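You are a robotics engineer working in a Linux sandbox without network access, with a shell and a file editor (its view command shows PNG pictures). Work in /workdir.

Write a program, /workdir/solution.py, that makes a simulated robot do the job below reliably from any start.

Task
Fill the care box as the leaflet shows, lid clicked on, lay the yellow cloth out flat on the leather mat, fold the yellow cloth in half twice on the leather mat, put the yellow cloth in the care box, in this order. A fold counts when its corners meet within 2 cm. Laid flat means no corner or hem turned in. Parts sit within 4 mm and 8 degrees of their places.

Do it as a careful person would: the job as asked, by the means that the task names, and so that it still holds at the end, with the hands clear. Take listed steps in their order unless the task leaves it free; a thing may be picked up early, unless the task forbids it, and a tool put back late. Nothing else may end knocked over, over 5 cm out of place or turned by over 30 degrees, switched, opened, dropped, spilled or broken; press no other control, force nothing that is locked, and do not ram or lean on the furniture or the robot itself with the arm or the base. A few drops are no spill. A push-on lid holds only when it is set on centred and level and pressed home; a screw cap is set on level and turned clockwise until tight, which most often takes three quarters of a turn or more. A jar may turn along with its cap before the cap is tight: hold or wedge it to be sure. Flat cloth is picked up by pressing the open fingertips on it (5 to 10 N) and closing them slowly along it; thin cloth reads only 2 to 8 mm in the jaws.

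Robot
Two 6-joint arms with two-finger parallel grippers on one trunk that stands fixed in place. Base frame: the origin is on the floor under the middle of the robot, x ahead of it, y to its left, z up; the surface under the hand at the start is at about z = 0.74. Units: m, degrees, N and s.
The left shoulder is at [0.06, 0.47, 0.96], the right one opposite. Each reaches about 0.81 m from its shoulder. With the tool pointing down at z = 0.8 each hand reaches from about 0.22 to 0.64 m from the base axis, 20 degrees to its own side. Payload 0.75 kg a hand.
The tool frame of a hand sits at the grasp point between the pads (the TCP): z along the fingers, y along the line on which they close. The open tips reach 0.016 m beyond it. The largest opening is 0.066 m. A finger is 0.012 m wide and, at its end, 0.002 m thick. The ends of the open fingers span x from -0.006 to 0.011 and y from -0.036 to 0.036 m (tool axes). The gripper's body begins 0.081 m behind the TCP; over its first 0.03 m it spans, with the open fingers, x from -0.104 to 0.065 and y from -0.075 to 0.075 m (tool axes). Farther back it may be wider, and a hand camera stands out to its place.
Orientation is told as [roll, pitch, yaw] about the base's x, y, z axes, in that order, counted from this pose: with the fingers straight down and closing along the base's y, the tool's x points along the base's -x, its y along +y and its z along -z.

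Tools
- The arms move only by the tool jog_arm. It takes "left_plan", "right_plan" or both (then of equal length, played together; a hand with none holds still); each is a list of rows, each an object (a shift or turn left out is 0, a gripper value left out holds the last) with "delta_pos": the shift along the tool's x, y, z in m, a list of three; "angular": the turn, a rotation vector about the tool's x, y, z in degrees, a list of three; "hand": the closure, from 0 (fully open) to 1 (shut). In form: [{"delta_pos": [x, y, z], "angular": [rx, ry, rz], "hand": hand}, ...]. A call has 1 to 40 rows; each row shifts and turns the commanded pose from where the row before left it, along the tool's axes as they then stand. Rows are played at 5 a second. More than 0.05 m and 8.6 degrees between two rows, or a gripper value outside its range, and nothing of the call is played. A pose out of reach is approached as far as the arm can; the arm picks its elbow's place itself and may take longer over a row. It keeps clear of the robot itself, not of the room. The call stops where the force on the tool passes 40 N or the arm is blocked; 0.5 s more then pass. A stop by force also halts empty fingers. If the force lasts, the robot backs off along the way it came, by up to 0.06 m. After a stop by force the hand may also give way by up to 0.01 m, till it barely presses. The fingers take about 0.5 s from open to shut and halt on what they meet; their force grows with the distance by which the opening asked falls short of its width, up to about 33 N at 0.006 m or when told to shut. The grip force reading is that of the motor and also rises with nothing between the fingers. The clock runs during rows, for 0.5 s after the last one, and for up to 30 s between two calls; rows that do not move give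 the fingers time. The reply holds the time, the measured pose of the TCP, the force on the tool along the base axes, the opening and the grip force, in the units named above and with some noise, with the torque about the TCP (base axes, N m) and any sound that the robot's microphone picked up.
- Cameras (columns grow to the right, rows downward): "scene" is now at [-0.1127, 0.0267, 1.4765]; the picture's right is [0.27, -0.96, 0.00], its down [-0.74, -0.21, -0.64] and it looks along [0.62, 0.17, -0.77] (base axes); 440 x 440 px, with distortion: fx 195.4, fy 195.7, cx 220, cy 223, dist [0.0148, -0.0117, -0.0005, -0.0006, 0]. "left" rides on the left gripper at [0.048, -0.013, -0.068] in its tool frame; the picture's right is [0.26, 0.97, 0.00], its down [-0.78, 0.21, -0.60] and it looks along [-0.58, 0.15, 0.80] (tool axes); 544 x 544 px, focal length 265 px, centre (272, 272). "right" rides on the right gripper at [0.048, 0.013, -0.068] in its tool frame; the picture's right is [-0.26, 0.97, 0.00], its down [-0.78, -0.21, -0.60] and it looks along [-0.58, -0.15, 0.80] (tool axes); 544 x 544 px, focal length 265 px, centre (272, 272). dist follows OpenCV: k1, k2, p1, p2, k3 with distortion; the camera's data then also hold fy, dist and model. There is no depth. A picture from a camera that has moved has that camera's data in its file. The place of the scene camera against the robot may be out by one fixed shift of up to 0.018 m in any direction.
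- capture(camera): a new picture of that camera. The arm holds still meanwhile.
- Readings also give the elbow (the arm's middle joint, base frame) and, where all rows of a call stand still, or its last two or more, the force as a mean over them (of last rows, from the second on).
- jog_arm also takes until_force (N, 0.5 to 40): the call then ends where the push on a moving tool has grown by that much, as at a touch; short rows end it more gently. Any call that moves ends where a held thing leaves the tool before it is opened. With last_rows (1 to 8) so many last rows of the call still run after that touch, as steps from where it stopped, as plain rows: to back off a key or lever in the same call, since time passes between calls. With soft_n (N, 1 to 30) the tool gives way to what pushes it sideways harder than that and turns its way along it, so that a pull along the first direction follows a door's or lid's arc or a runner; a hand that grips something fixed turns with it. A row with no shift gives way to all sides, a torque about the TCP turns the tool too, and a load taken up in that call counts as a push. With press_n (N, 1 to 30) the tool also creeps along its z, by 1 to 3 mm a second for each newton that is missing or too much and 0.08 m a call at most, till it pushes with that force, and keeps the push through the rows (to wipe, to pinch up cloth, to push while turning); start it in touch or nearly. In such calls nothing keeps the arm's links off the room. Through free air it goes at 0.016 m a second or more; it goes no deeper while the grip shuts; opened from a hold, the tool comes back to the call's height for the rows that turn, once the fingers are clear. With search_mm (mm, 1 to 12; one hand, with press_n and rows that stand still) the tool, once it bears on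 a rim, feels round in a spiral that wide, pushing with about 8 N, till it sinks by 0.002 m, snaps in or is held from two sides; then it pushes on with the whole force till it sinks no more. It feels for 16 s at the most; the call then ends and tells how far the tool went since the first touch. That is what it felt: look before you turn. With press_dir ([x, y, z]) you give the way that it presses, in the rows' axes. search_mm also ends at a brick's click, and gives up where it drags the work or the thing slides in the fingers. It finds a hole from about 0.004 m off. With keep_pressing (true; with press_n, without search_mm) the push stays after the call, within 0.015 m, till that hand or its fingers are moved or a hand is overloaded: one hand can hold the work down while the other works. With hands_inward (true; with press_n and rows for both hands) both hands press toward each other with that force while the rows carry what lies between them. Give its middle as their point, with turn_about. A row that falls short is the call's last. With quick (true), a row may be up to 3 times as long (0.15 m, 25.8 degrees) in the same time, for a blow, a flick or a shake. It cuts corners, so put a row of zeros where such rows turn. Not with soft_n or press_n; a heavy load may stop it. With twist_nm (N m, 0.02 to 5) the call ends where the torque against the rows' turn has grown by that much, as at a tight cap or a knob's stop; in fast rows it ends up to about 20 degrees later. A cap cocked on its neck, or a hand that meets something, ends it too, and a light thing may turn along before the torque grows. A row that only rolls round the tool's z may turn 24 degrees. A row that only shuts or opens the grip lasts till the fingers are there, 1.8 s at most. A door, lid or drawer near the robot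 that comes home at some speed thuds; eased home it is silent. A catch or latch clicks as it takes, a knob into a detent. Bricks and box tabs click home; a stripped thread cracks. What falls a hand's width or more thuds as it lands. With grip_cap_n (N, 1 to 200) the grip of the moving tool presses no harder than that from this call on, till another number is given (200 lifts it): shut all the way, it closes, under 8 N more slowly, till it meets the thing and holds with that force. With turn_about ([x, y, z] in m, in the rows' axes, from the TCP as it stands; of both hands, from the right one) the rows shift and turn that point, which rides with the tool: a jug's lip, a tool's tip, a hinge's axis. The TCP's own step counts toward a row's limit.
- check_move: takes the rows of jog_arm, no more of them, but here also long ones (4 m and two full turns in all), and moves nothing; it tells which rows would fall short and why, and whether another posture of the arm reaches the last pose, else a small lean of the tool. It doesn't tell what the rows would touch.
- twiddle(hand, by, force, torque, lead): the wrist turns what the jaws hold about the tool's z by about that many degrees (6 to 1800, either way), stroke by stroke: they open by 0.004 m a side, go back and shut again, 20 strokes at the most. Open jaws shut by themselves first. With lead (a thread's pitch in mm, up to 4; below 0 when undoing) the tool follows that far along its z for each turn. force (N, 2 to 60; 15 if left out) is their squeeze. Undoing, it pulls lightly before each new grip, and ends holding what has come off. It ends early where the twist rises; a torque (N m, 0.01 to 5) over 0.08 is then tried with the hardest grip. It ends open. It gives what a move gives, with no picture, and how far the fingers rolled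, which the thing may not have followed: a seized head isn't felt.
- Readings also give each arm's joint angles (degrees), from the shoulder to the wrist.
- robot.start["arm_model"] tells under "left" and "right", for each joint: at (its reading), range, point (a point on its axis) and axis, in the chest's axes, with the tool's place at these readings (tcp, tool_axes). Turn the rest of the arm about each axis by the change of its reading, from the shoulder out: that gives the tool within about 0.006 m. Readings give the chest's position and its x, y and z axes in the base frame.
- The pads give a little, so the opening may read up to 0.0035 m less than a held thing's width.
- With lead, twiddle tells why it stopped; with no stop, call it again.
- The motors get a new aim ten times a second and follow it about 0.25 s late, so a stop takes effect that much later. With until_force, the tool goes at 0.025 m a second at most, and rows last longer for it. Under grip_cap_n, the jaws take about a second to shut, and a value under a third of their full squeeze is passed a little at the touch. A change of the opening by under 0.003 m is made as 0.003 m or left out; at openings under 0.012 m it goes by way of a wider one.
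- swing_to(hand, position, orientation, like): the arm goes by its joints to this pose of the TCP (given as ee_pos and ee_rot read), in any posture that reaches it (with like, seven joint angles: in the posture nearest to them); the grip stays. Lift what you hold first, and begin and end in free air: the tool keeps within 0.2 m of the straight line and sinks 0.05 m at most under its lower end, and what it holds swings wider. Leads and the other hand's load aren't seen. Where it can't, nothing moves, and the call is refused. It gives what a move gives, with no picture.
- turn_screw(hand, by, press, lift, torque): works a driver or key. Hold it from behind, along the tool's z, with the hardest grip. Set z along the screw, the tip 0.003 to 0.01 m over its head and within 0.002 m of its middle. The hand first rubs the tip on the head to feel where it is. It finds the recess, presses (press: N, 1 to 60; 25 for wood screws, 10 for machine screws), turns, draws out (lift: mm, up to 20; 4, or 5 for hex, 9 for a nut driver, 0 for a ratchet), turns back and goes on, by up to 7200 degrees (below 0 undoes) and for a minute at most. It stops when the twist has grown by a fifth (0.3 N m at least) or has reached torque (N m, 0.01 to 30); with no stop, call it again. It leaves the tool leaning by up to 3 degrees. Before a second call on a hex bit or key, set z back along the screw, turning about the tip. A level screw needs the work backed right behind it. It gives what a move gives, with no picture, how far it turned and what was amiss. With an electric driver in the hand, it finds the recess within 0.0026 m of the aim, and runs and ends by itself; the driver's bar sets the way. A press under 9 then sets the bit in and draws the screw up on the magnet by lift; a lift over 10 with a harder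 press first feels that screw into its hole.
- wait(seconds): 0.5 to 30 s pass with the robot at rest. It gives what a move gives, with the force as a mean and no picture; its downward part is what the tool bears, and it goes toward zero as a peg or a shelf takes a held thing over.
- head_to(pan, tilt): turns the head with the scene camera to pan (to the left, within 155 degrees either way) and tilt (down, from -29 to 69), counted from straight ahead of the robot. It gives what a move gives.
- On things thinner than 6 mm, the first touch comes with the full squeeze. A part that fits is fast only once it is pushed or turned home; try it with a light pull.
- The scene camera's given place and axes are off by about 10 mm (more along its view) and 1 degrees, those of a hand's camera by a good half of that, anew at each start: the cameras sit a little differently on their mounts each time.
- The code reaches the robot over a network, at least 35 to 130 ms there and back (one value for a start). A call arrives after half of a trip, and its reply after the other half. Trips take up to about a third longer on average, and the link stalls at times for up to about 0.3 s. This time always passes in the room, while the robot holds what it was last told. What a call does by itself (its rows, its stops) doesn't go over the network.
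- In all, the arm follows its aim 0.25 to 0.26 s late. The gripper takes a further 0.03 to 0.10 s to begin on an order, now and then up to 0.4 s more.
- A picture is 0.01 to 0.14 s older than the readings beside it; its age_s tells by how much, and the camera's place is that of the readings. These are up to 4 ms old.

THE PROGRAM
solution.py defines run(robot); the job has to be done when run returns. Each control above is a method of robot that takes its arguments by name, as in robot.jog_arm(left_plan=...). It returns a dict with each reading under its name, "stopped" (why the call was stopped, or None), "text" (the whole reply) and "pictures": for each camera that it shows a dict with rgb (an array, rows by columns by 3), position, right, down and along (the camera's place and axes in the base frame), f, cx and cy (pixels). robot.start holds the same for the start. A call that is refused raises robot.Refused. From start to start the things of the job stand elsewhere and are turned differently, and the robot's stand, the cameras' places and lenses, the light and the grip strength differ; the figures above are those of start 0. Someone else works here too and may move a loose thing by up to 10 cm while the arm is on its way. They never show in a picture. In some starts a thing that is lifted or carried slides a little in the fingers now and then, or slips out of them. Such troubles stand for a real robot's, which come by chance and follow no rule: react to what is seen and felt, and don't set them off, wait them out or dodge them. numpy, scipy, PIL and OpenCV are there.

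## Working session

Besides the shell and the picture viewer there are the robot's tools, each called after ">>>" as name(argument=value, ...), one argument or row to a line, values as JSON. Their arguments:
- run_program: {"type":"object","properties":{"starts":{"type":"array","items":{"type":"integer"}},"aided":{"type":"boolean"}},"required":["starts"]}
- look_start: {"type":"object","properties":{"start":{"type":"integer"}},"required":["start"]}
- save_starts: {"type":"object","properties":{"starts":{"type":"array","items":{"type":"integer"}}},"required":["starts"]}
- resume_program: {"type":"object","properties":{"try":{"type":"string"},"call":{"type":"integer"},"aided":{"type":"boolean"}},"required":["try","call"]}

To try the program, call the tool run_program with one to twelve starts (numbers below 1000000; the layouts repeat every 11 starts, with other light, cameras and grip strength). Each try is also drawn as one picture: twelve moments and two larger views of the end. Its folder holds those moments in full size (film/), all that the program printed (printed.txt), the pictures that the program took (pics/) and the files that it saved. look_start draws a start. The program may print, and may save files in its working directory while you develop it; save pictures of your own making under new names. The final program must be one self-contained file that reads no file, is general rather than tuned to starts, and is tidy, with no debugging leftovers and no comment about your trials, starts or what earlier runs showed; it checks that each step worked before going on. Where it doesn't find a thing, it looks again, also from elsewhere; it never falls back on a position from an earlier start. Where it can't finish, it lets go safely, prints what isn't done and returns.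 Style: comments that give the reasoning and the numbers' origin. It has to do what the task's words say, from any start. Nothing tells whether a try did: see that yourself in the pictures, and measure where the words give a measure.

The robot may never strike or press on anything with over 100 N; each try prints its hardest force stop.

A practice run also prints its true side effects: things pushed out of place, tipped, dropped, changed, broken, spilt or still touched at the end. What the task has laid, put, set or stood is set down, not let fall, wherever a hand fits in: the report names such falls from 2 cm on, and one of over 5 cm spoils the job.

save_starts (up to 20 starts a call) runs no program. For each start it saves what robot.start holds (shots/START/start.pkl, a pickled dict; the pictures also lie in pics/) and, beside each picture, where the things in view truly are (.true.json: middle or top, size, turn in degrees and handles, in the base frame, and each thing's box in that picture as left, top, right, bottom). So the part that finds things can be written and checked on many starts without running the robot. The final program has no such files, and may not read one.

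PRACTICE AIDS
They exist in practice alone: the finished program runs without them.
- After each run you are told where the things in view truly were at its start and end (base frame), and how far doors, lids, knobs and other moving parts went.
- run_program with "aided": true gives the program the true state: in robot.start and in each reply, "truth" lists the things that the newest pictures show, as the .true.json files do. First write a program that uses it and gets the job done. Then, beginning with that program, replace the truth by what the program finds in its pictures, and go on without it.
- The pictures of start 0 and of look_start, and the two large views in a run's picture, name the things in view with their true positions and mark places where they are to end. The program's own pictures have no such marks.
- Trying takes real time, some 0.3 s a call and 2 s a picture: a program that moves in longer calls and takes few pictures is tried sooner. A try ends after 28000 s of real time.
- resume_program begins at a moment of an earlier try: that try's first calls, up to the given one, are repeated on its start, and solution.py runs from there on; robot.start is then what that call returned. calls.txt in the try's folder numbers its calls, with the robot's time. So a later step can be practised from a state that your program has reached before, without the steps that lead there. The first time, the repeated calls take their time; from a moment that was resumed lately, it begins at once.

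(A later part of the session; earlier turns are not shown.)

```bash
cd /workdir; wc -l src/*.py; cat src/i_cloth.py
```

```text
   105 src/a_geometry.py
   304 src/b_motion.py
   257 src/c_vision.py
    85 src/d_things.py
   197 src/d_tparts.py
   107 src/e_survey.py
   151 src/f_eyes.py
   100 src/g_cloth_vision.py
   385 src/h_kit.py
   538 src/i_cloth.py
    26 src/z_run.py
  2255 total
# ----------------------------------------------------------------------------
# Handling the cloth
# ----------------------------------------------------------------------------
PRESS_REACH = 0.575      # a hand that presses needs some bend left in its arm
GATHER = 0.044           # the least opening that raises a pleat: narrower, the cloth stays flat
INSIDE = 0.011           # from a hem to the fingers' middle
SLACK = 0.004
SQUEEZE = 15             # well over the friction of the pressed fingertips


class Cloth:
    """Lays the cloth out, folds it twice and puts it into the box."""

    def __init__(self, body, eyes):
        self.body, self.eyes = body, eyes
        self.z = eyes.mat[2] + 0.001
        # The cloth's place: on the mat's near right part, where both hands reach its sides.
        self.middle = at_height(eyes.mat, self.z) - [0.025, np.clip(eyes.mat[1] - 0.177, 0, 0.035), 0]

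    # -- single moves ------------------------------------------------------------
    def carried(self, hand, point, yaw):
        """The most upright pose with the fingertips at a point."""
        return at_tips(point, self.body.arms[hand].leaning(np.asarray(point), yaw))

    def touching(self, hand, point, yaw, least=0.0, level=True):
        """The pose with the fingertips' lowest edge on a point."""
        axes = self.body.arms[hand].leaning(point, yaw, level, least, PRESS_REACH)
        pos, axes = at_tips(point, axes)
        return pos + 0.0045 * np.clip(axes[2, 0] / 0.15, -1, 1) * axes[:, 0], axes

    def come_down(self, hand, pose, opening, within=0.001):
        body = self.body
        if body.travel(hand, *raised(pose, 0.03), opening=opening) or body.move(hand, raised(pose, 0.012), step=0.02):
            raise Miss("the hand's way was blocked")
        body.settle(hand, within=within, tries=3)
        if body.move(hand, raised(pose, 0.001), step=0.01):
            raise Miss("the fingers met something hard")

    def holds(self, hand):
        return 0.0007 < self.body.width(hand) < 0.025

    def seat(self, hand, pose, opening, within, force=7):
        """Presses the open fingertips on the cloth; again, if the joints give way along their closing line."""
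        body, (pos, axes) = self.body, pose
        # Pressing tips the hand away from the shoulder by a degree, which would unload the farther finger.
        aim = at_tips(pos + axes @ PAD, rot(np.radians(0.7) * np.cross(UP, heading(body.arms[hand].outward(pos)))) @ axes)
        for _ in range(3):
            self.come_down(hand, aim, opening)
            body.press(hand, force, [{}] * 5)
            miss = at_height(body.pose(hand)[0] - pose[0], 0)
            if abs(miss @ pose[1][:, 1]) < within:
                break
            aim = aim[0] - miss, aim[1]
        note("   pinch", hand, (1000 * (body.pose(hand)[0] - pose[0])).round(1), round(attitude_parts(pose[1])[1]), _)

    def gather(self, hand, start, end, shift, force, squeeze):
        """Closes the pressed fingers slowly from one opening to another, while the hand shifts."""
        body = self.body
        (pos, axes), steps = body.aim[hand], np.linspace(0, 1, 1 + int(np.ceil((start - end) / 0.0072)))[1:]
        rows = body.rows(hand, [(pos + t * shift, axes) for t in steps])
        for row, t in zip(rows, steps):
            row["hand"] = 1 - (start + t * (end - start)) / MAX_OPEN
        stopped = body.press(hand, force, rows + [{}], grip_cap_n=squeeze)
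        # A pleat that settles reads as a slip, and ends the call before the fingers are shut.
        if not end and (stopped or body.width(hand) > 0.006):
            body.press(hand, force, [{"hand": 1.0}, {}, {}], grip_cap_n=200)
        note("   width", body.width(hand))

    def pinch(self, hand, pose, within=0.0013, force=7):
        """Raises a pleat of the top layer and grips it."""
        self.seat(hand, pose, GATHER, within, force)
        self.gather(hand, GATHER, 0.0, np.zeros(3), force, SQUEEZE)
        return self.holds(hand)

    def plough(self, edge, inward, step, opening):
        """Grips all layers at an edge; a pinch from above takes only the top one.

        One finger stands still on the cloth and pins its layers.  The other, lower by
        `step`, comes along the mat and ploughs the edge up against it.
        """
        pos, axes = self.touching("left", at_height(edge, self.z + step / 2) + (opening / 2 - 0.005) * inward,
                                  wrap(bearing(inward) + 90, 180))
        self.seat("left", at_tips(pos + axes @ PAD, rot(step / opening * np.cross(inward, UP)) @ axes), opening, 0.0013, 7)
        self.gather("left", opening, 0.0, 0.6 * opening * inward, 7, 200)
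        return self.holds("left")

    def rub(self, hand, force, *way, step=0.006):
        """Presses on where the hand stands, and goes on pressing through some poses."""
        body, poses = self.body, []
        body.press(hand, force + 3, [{}] * 4)   # the joints' friction may pass for a lighter touch
        for pose in way:
            poses += body.line(hand, poses[-1] if poses else body.aim[hand], pose, step, turn=6)
        body.press(hand, force, body.rows(hand, poses))

    def carry(self, *way, step=0.02):
        """Moves the hands that hold the cloth through {hand: pose} way points."""
        body, hands = self.body, list(way[0])
        for _ in range(2):                      # a row may fall short at a joint's limit; the rest of the way is tried again
            if len(hands) == 2:
                body.move_both(*way, step=step)
            else:
                body.move(hands[0], *(goal[hands[0]] for goal in way), step=step)
            if not all(self.holds(hand) for hand in hands):
                raise Miss("the cloth slipped")
            if not (body.state["stopped"] or body.short):
                return
            way = way[np.argmin([norm(goal[hands[0]][0] - body.aim[hands[0]][0]) for goal in way]):]
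        raise Miss("the hand's way was blocked")

    def let_go(self, hands, opening, back, rise=0.05):
        """Opens the fingers slowly, draws them out along their length, and rises upright."""
        body, plans = self.body, {}
        body.set_opening(hands, opening, 3)
        for hand in hands:
            start = pos, axes = body.aim[hand]
            out = pos - back * axes[:, 2], axes
            above = self.carried(hand, out[0] + axes @ PAD + rise * UP, attitude_parts(axes)[0])
            plans[hand] = body.rows(hand, body.line(hand, start, out, 0.01) + body.line(hand, out, above, 0.02))
        body.play(plans)
        body.set_opening(hands, MAX_OPEN, grip_cap_n=200)

    def unhand(self, hand, outward):
        """Lets go of a hem that stands up between leaning fingers.

        The lower finger backs away level, so that the hem slides down its face and is not dragged.
        """
        body = self.body
        pos, axes = body.aim[hand]
        apart = axes[:, 1] * np.sign(axes[:, 1] @ outward)
        body.set_opening([hand], 0.012)         # opening reads as a slip, and would end the next call
        widths = np.linspace(0.012, 0.06, 6)
        rows = body.rows(hand, [(pos + w / 2 * (apart - 2 * apart[2] * UP), axes) for w in widths])
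        for row, width in zip(rows, widths):
            row["hand"] = 1 - width / MAX_OPEN
        if body.play({hand: rows + [{}]}):
            body.set_opening([hand], widths[-1], 2)
        body.shift(hand, 0.05 * UP, step=0.015)
        body.set_opening([hand], MAX_OPEN, grip_cap_n=200)

    def smooth(self, start, corner):
        """Holds the folded cloth down near its middle corner, and strokes its layers out to the opposite one."""
        body, way = self.body, unit(at_height(corner - start, 0))
        start, corner = at_height(start, self.z + 0.004), at_height(corner, self.z + 0.004)
        body.travel("left", *at_tips(corner + 0.08 * UP, attitude(bearing(way))))
        away = at_height(start - body.arms["right"].shoulder, 0)
        self.come_down("right", self.touching("right", start, bearing(away)), 0.012, within=0.003)
        body.press("right", 10, [{}] * 4)
        note("   pin", (1000 * (body.fingertips("right") - start)).round(), round(attitude_parts(body.aim["right"][1])[1]))
        axes = attitude(bearing(way), 12, bearing(-way))
        self.come_down("left", at_tips(corner - 0.075 * way, axes), 0.03, within=0.002)
        self.rub("left", 2, at_tips(corner + 0.005 * way, axes))
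        body.shift("left", 0.04 * UP, step=0.015)
        body.shift("right", 0.04 * UP, step=0.015)
        body.set_opening(HANDS, MAX_OPEN)

    def slide(self, start, end, yaw, turn=0.0):
        """Shifts and turns the folded cloth under the open fingertips: its layers cling to each other."""
        self.come_down("left", at_tips(start + 0.002 * UP, attitude(yaw)), MAX_OPEN, within=0.002)
        self.rub("left", 4, *(at_tips(start + t * (end - start) + 0.003 * UP, attitude(yaw + t * turn)) for t in (0.5, 1)))
        self.body.shift("left", 0.04 * UP, step=0.015)

    # -- looking -----------------------------------------------------------------
    def rough_look(self, *free_hands):
        self.body.park(*free_hands)
        return Sheet([self.eyes.shoot("scene")], Area((0.22, -0.45), (0.72, 0.68), 0.003), self.z + 0.005)

    def look(self, target, distance, height=0.0):
        """The outline from two sides, so that the fingers hide none of it."""
        self.body.park("right")
        views = [self.eyes.look("left", target - [0.1 * distance, 0, 0], 1.14 * distance, -105, tilt=12),
                 self.eyes.look("left", target, distance, 0, tilt=-4)]
        return Sheet([view for view in views if view], Area.around(target, 0.6 * distance, 0.001), self.z + height)

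    def close_look(self, hand, place):
        """The corner at a place, seen from above by the hand that is to pinch it; failing that, any tip there."""
        found = []
        for turn in (0, -45, 45):
            view = self.eyes.look(hand, place, 0.22, self.body.arms[hand].outward(place) + turn)
            found += seen_corners(view, Area.around(place, 0.12, 0.0007), self.z) if view else []
            found = sorted((corner for corner in found if norm(corner.tip - place) < (0.075 if corner.square else 0.03)),
                           key=lambda corner: (not corner.square, norm(corner.tip - place)))
            if found and found[0].square:
                break
        if not found:
            raise Miss("a corner of the cloth was lost from sight")
        return found[0]

    def corners(self, hand, target):
        """The square corners that lie low, anticlockwise.  A raised fold may look like one, so heights are triangulated."""
        seen, tips = [], []
        for turn in (-75, 0, 75):
            view = self.eyes.look(hand, target, 0.32, self.body.arms[hand].outward(target) + turn)
            seen += [(corner, view) for corner in (seen_corners(view, Area.around(target, 0.27, 0.001), self.z) if view else [])]
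        for first, _ in seen:
            same = [(corner, view) for corner, view in seen if norm(corner.tip - first.tip) < 0.02]
            if len({id(view) for corner, view in same if corner.square}) > 1:
                tip = meeting_point([(view.pos, corner.tip) for corner, view in same])
                if abs(tip[2] - self.z) < 0.009 and all(norm(tip - other) > 0.03 for other in tips):
                    tips.append(at_height(tip, self.z))
        note("   tips", [(1000 * tip[:2]).round().tolist() for tip in tips])
        return sorted(tips, key=lambda tip: bearing(tip - target))

    # -- laying out --------------------------------------------------------------
    def take(self, hand, place):
        """Pinches a corner by the hem that is to be the cloth's side.  Returns the hand's yaw against that hem."""
        body, arm = self.body, self.body.arms[hand]
        for deeper, force in ((0.0, 8), (0.0, 10), (0.006, 14)):
            corner = self.close_look(hand, place)
            hems, place = corner.hems[::-1] if hand == "left" else corner.hems, corner.tip
            note("   take", hand, (1000 * corner.tip[:2]).round().tolist(), corner.square, [round(bearing(h)) for h in hems])
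            for along, across in (hems, hems[::-1]):            # by the other hem only if the arm has to
                point = place + (GATHER / 2 + 0.007 + deeper) * along + (INSIDE + 0.003 + deeper) * across
                yaw = bearing(along) + 90 * arm.sign            # this way round, the camera ends on the outside
                pose = self.touching(hand, point, yaw + 180 * (abs(wrap(yaw - arm.outward(point))) > 140))
                yaw, tilt, _ = attitude_parts(pose[1])
                if tilt < 45 and arm.reaches(*pose):
                    if self.pinch(hand, pose, within=0.004, force=force):
                        return wrap(yaw - bearing(hems[0]))
                    body.shift(hand, 0.03 * UP, step=0.015)
                    body.set_opening([hand], MAX_OPEN, grip_cap_n=200)
                    break
        raise Miss("a corner of the cloth was not gripped")

    def bring(self, hand, *way):
        """Carries the cloth through (point, yaw) way points."""
        self.carry(*({hand: self.carried(hand, point, yaw)} for point, yaw in way))

    def extreme(self, way, free_hand):
        """The point of the cloth that lies farthest in some direction."""
        outline = self.rough_look(free_hand).outline
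        return outline[(outline @ heading(way)).argmax()]

    def take_pair(self, left, right):
        """Takes two neighbouring corners as they lie."""
        body = self.body
        body.park("right")
        yaws = {"left": self.take("left", left)}
        apart = at_height(left - right, 0)
        if norm(apart) < 0.25:                  # the slack of the hem lets it go out of the other hand's way
            tips, axes = body.fingertips("left"), body.aim["left"][1]
            self.carry({"left": at_tips(tips + 0.03 * UP, axes)},
                       {"left": at_tips(tips + 0.05 * UP + [0, 0.25 - norm(apart), 0], axes)})
        return {"right": self.take("right", right), **yaws}

    def find_pair(self, tip):
        """Gets hold of two neighbouring corners, however the cloth lies.

        Hung from any point, its lowest point is a corner.  Hung from a corner and trailed
        onto the mat, it lies like a kite, whose side corners are that corner's neighbours.
        """
        body, end = self.body, self.middle + [-0.01, 0.11, 0]
        if norm((tip - body.arms["left"].shoulder)[:2]) > 0.7:
            body.park("left")
            self.take("right", tip)
            self.bring("right", (body.fingertips("right") + 0.04 * UP, attitude_parts(body.aim["right"][1])[0]),
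< truncated lines 269-280 >
...tip - end) > 0.33:          # the diagonal is 0.42, of which the pinch takes 0.04
                sides = [corner for corner in self.corners("right", end - [0.03, 0.23, 0])
                         if 0.16 < norm(corner - end) < 0.3 and cross(corner - end, tip - end) > 0]
                if sides:
                    return {"left": yaw, "right": self.take("right", sides[0])}
            self.let_go(["left"], 0.03, 0.0)
        raise Miss("no pair of the cloth's corners was found")

    def spread(self, yaws):
        """Lifts the cloth by two neighbouring corners and lays it on the mat, towards the robot."""
        body = self.body
        note("   yaws", yaws)
        apart = CLOTH_SIDE - 2 * (INSIDE + 0.002) - SLACK
        edge = self.middle - [CLOTH_SIDE / 2, 0, 0]

        def both(ahead, height, aside=0.0, narrower=0.0):
            return {hand: self.carried(hand, edge + [ahead, aside + side * (apart - narrower) / 2, height], yaws[hand])
                    for hand, side in zip(HANDS, (1, -1))}

        aside = min(np.mean([body.fingertips(hand)[1] for hand in HANDS]) - edge[1], 0)
        self.carry({hand: raised(body.aim[hand], 0.05) for hand in HANDS},
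                   both(0.065, 0.26, 0.8 * aside, 0.03), both(0.105, 0.36, 0.45 * aside, 0.01), both(0.245, 0.31), step=0.025)
        self.carry(both(0.29, 0.275), both(0.17, 0.19), both(0.05, 0.1), both(-0.018, 0.055), both(-0.04, 0.02))
        body.set_opening(HANDS, 0.03, 2)
        body.move_both(both(-0.046, 0.03), both(-0.04, 0.08), step=0.015)
        body.set_opening(HANDS, MAX_OPEN, grip_cap_n=200)

    def draw_back(self):
        """Draws the cloth to its place by the middle of its far hem."""
        for inside, opening in ((0.012, 0.0), (0.028, MAX_OPEN), (0.028, MAX_OPEN)):
            sheet = self.look(self.middle - [0.02, 0, 0], 0.42)
            start = sheet.edge((sheet.corners[1] + sheet.corners[2]) / 2, sheet.ahead) - inside * sheet.ahead
            end = self.middle + [CLOTH_SIDE / 2 - inside, 0, 0]
            if norm(start - end) < 0.022 or sheet.share < 0.65:
                break
            self.come_down("left", self.touching("left", start, 0, level=opening > 0), opening, within=0.002)
            self.rub("left", 4, raised(self.touching("left", end, 0, level=opening > 0), 0.001))
            self.body.shift("left", 0.03 * UP, step=0.015)
            self.body.set_opening(["left"], MAX_OPEN)
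        return sheet

    def stretch(self, sheet, pull=0.007):
        """Pulls the cloth taut from its near left to its far right corner."""
        body, ends = self.body, {}
        now, wanted = unit(sheet.corners[3] - sheet.corners[1]), heading(135)
        for hand, corner, side, inside in (("left", 3, 1, 0.045), ("right", 1, -1, 0.095)):
            start = sheet.corners[corner] - side * inside * now
            end = self.middle + side * (CLOTH_SIDE / np.sqrt(2) - inside + pull) * wanted
            ends[hand], away = end - start, at_height(start - body.arms[hand].shoulder, 0)
            start = start - max(norm(away) - 0.725, 0) * unit(away)      # farther off, the hand leans by over 45 degrees
            self.come_down(hand, self.touching(hand, start, bearing(away)), 0.03, within=0.002)
        for hand in HANDS:
            body.press(hand, 7, [{}] * 4)
        body.move_both({hand: (body.aim[hand][0] + ends[hand], body.aim[hand][1]) for hand in HANDS}, step=0.004)
        body.move_both({hand: raised(body.aim[hand], 0.04) for hand in HANDS}, step=0.015)
        body.set_opening(HANDS, MAX_OPEN)
        return self.look(self.middle, 0.42)

    def is_flat(self, sheet):
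        return sheet.is_rectangle(0.288, 0.288, 0.02) and sheet.angles.max() < 124 and sheet.share > 0.9

    def lay_out(self, heaped, rounds=10):
        """Works on the cloth, from whatever state, till it lies flat at its place."""
        direct, tried = 0, []
        for _ in range(rounds):
            try:
                sheet = self.rough_look()
                tips = self.corners("right" if sheet.centre[1] < self.middle[1] - 0.16 else "left", sheet.centre)
                note("rough", sheet.centre, round(sheet.share, 2))
                # A folded cloth's outline has corners that are none of its own; a heap's or a spread one's has not.
                pairs = [(left, right) for left, right in zip(tips, tips[1:] + tips[:1])
                         if (0.15 if heaped else 0.26) < norm(right - left) < 0.32 and -120 < bearing(right - left) < -10]
                if pairs and direct < 2 and (heaped or sheet.share > 0.85):
                    direct += 1
                    yaws = self.take_pair(*min(pairs, key=lambda pair: pair[0][0] + pair[1][0]))
                else:
                    fresh = [tip for tip in tips + list(sheet.corners) if all(norm(tip - other) > 0.02 for other in tried)]
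                    tried.append(max(fresh[:len(tips)] or fresh or sheet.corners, key=lambda tip: tip[0] + tip[1]))
                    direct = 0
                    yaws = self.find_pair(tried[-1])
                heaped, tried = False, []
                self.spread(yaws)
                sheet = self.draw_back()
                tell("flat", sheet)
                if sheet.share > 0.85:
                    sheet = self.stretch(sheet)
                    tell("taut", sheet)
                    if self.is_flat(sheet):
                        return sheet
            except Miss as miss:
                self.recover(miss)
        raise Trouble("the cloth does not lie flat")

    def recover(self, miss):
        """Lowers what the hands still hold of the cloth, and lets go."""
        print(f"{miss}; trying again")
        body, plans = self.body, {}
        for hand in HANDS:
            if self.holds(hand):
                low = self.carried(hand, at_height(body.fingertips(hand), self.z + 0.03), attitude_parts(body.aim[hand][1])[0])
                plans[hand] = body.rows(hand, body.line(hand, body.aim[hand], low, 0.02))
        if plans:
            body.play(plans)
        body.back_off(*HANDS)

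    # -- folding -----------------------------------------------------------------
    def side_grips(self, sheet):
        """The middles of the left and right sides, and the way from the right one to the left one."""
        corners = sheet.corners
        middles = {"right": (corners[0] + corners[1]) / 2, "left": (corners[2] + corners[3]) / 2}
        left = unit(middles["left"] - middles["right"])
        return sheet.edge(middles["left"], left), sheet.edge(middles["right"], -left), left

    def ridge(self, held):
        """Returns the poses in which the hands carry the cloth's middle line, by shift, height and lean.

        `held` are the poses in which they pinched its ends.
        """
        near = np.cross(UP, unit(at_height(held["left"][0] - held["right"][0], 0)))

        def both(nearer, height, lean):
            poses = {}
            for hand, (pos, axes) in held.items():
                arm, tips = self.body.arms[hand], pos + TIP * axes[:, 2] + nearer * near + height * UP
                axes = rot(np.radians(lean) * np.cross(UP, near)) @ axes
                for _ in range(20):             # leant back towards the shoulder as far as the reach asks
                    if arm.stretch(tips - TIP * axes[:, 2], axes) > arm.REACH:
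                        axes = rot(np.radians(1) * np.cross(heading(arm.outward(tips)), UP)) @ axes
                poses[hand] = tips - TIP * axes[:, 2], axes
            return poses
        return both

    def drape(self, both, back, lean):
        """Lifts the cloth by its middle line, and lays the two hanging halves down together.

        The halves hang 0.13 m low.  The hands first drag their mere ends towards the robot, which
        turns both the same way, and then come down on a curve that keeps them taut.
        """
        body = self.body
        self.carry(both(0, 0.16, 5), step=0.015)
        probe("up")
        self.carry(both(-back, 0.155, lean), step=0.015)
        body.settle(*HANDS, within=0.004, tries=2)
        self.carry(*(both(nearer - back, height, lean) for nearer, height in (
            (0, 0.128), (0.045, 0.118), (0.11, 0.098), (0.16, 0.06), (0.195, 0.012), (0.215, 0.002))), step=0.012)
        note("   q", [np.round(body.state[h + "_joint angles"][4:]).astype(int).tolist() for h in HANDS], [round(1000 * body.fingertips(h)[2]) for h in HANDS])
        body.set_opening(HANDS, 0.02, 3)
        body.move_both({hand: (pos - 0.03 * axes[:, 2], axes) for hand, (pos, axes) in body.aim.items()},
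                       {hand: (pos + [0, -0.07 * body.arms[hand].sign, 0.07], axes) for hand, (pos, axes) in body.aim.items()}, step=0.012)
        body.set_opening(HANDS, MAX_OPEN, grip_cap_n=200)

    def pinch_edge(self, hand, edge, inward, lean):
        """Pinches the cloth at a point of its edge, along that edge.  Returns the hand's pose."""
        body = self.body
        for inside, force in ((INSIDE, 7), (INSIDE + 0.003, 11), (INSIDE + 0.006, 15)):
            if self.pinch(hand, self.touching(hand, edge + inside * inward, bearing(inward), lean), force=force):
                return body.pose(hand)
            body.shift(hand, 0.035 * UP, step=0.015)
            body.set_opening([hand], MAX_OPEN, grip_cap_n=200)
        raise Miss("the cloth's edge was not gripped")

    def fold_once(self, sheet):
        left_side, right_side, left = self.side_grips(sheet)
        held = {"left": self.pinch_edge("left", left_side, -left, 0),
                "right": self.pinch_edge("right", right_side - 0.002 * np.cross(left, UP) - 0.001 * left, left, 24)}
        self.drape(self.ridge(held), 0.1, 15)
        sheet = self.look(self.middle, 0.34, 0.001)
        tell("once", sheet)
        probe("once")
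        if not sheet.is_rectangle(0.48 * CLOTH_SIDE, CLOTH_SIDE, 0.022):
            raise Miss("the first fold is uneven")
        return sheet

    def turn_to(self, sheet, place, turn, yaw):
        """Turns the folded cloth by some quarter turns, and squares it up at a place."""
        turn += yaw - sheet.yaw
        for _ in range(4):
            self.slide(sheet.centre, at_height(place, sheet.centre[2]), -turn / 2, 1.05 * turn + 4 * np.sign(turn))     # the cloth lags a little
            sheet = self.look(place, 0.36, sheet.centre[2] - self.z)
            tell("spun", sheet)
            turn = yaw - sheet.yaw
            if abs(turn) < 6 and norm((sheet.centre - place)[:2]) < 0.015:
                break
        return sheet

    def left_edge(self, point, left):
        """The cloth's left edge beside the left hand, as a point and its turn from what is expected."""
        view, across = self.eyes.shoot("left"), np.arange(-0.02, 0.03, 0.0005)
        found = []
        for along in np.arange(-0.05, 0.025, 0.005):
            line = point + along * np.cross(left, UP) + np.outer(across, left)
            cloth, mat = (sample(view.mask(name), view.project(line)) > 0.5 for name in ("cloth", "reddish"))
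            edges = np.flatnonzero(cloth[:-10] & ~cloth[1:-9] & mat[10:])
            found += [(along, across[edge]) for edge in edges[:1]]
        if len(found) < 8:
            return 0.0, 0.0
        slope, shift = np.polyfit(*np.transpose(found), 1)
        return shift, np.degrees(slope)

    def fold_twice(self, sheet):
        """Takes both layers at the right end and lays them on the left end."""
        body, left, ahead = self.body, sheet.left, sheet.ahead
        if not self.plough(sheet.edge(sheet.corners[1] - 0.07 * ahead, -left), left, 0.0035, 0.05):
            raise Miss("the cloth's end was not gripped")
        probe("shut")
        snap("shut")
        start, axes = body.fingertips("left"), body.pose("left")[1]
        end = sheet.edge(sheet.corners[2] - 0.067 * ahead, left)
        goal = end - 0.042 * left + 0.016 * UP

        def on_arc(t, lean):
            tips = start + (goal - start) * (1 - np.cos(np.pi * t)) / 2 + 0.08 * np.sin(np.pi * t) * UP
            turned = rot(-np.radians(lean) * ahead) @ axes
            return {"left": (tips - TIP * turned[:, 2], turned)}

        # The lean in mid-air tips the loose corners over to the proper side.
        self.carry(*(on_arc(t, np.interp(t, [0, 0.45, 0.6], [0, 45, 0])) for t in np.linspace(0.05, 1, 20)), step=0.015)
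        body.settle("left", within=0.002, tries=2)
        probe("landed")
        snap("landed")
        # The lower half may have been dragged along, turning about the near end of the new fold.
        shift, turn = self.left_edge(end, left)
        note("   EDGE", round(1000 * shift, 1), round(turn, 1))
        goal = goal + shift * left - np.radians(turn) * 0.1 * ahead
        left, ahead, axes = (about_z(turn) @ way for way in (left, ahead, axes))
        self.carry(on_arc(1, 0), on_arc(1, 49), step=0.01)
        self.unhand("left", left)
        sheet = self.look(sheet.centre + 0.07 * left, 0.28, 0.004)
        probe("mid")
        self.smooth(sheet.corners[0] + 0.025 * sheet.ahead + 0.018 * sheet.left, sheet.corners[0] + 0.145 * (sheet.ahead + sheet.left))
        sheet = self.look(sheet.centre, 0.28, 0.004)
        tell("twice", sheet)
        probe("end")
        if not sheet.is_rectangle(0.49 * CLOTH_SIDE, 0.49 * CLOTH_SIDE, 0.018):
            raise Miss("the second fold is uneven")
        return sheet

    def fold(self):
        for attempt in range(6):
            try:
                return self.fold_twice(self.fold_once(self.lay_out(heaped=attempt == 0)))
            except Miss as miss:
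                self.recover(miss)
        raise Trouble("the cloth is not folded")

    # -- into the box ------------------------------------------------------------
    def stow(self, sheet):
        """Drags the cloth into the tray by its first fold: held at any other edge, its layers shift."""
        tray = placed(self.eyes.find_box(), [*TRAY, BOX_FLOOR - BOX_HEIGHT])
        place = np.array([tray[0], self.middle[1] + 0.03, sheet.centre[2]])
        sheet = self.turn_to(sheet, place, -90, 0)
        probe("turned")
        edge = sheet.edge(sheet.centre, sheet.left)
        ok = self.plough(edge, -sheet.left, 0.003, 0.045)
        snap("stow")
        if not ok:
            raise Miss("the folded cloth was not gripped")
        probe("shut")
        way = [[tray[0], edge[1] + 0.02, self.z + 0.042], tray + [0, -0.09, 0.04], tray + [0, -0.02, 0.035], tray + [0, 0.045, 0.017]]
        for point in way:
            self.carry({"left": at_tips(point, attitude(0))}, step=0.015)
            probe("in")
        self.let_go(["left"], 0.03, 0.0)
        for _ in range(3):
            sheet = self.look(tray, 0.28, tray[2] - self.z + 0.005)
            tell("stowed", sheet)
            gap = at_height(tray - sheet.centre, 0)
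            if norm(gap) < 0.012:
                break
            start = sheet.centre + 0.03 * unit(gap)
            self.slide(start, start + gap, -90)
        probe("stowed")
```

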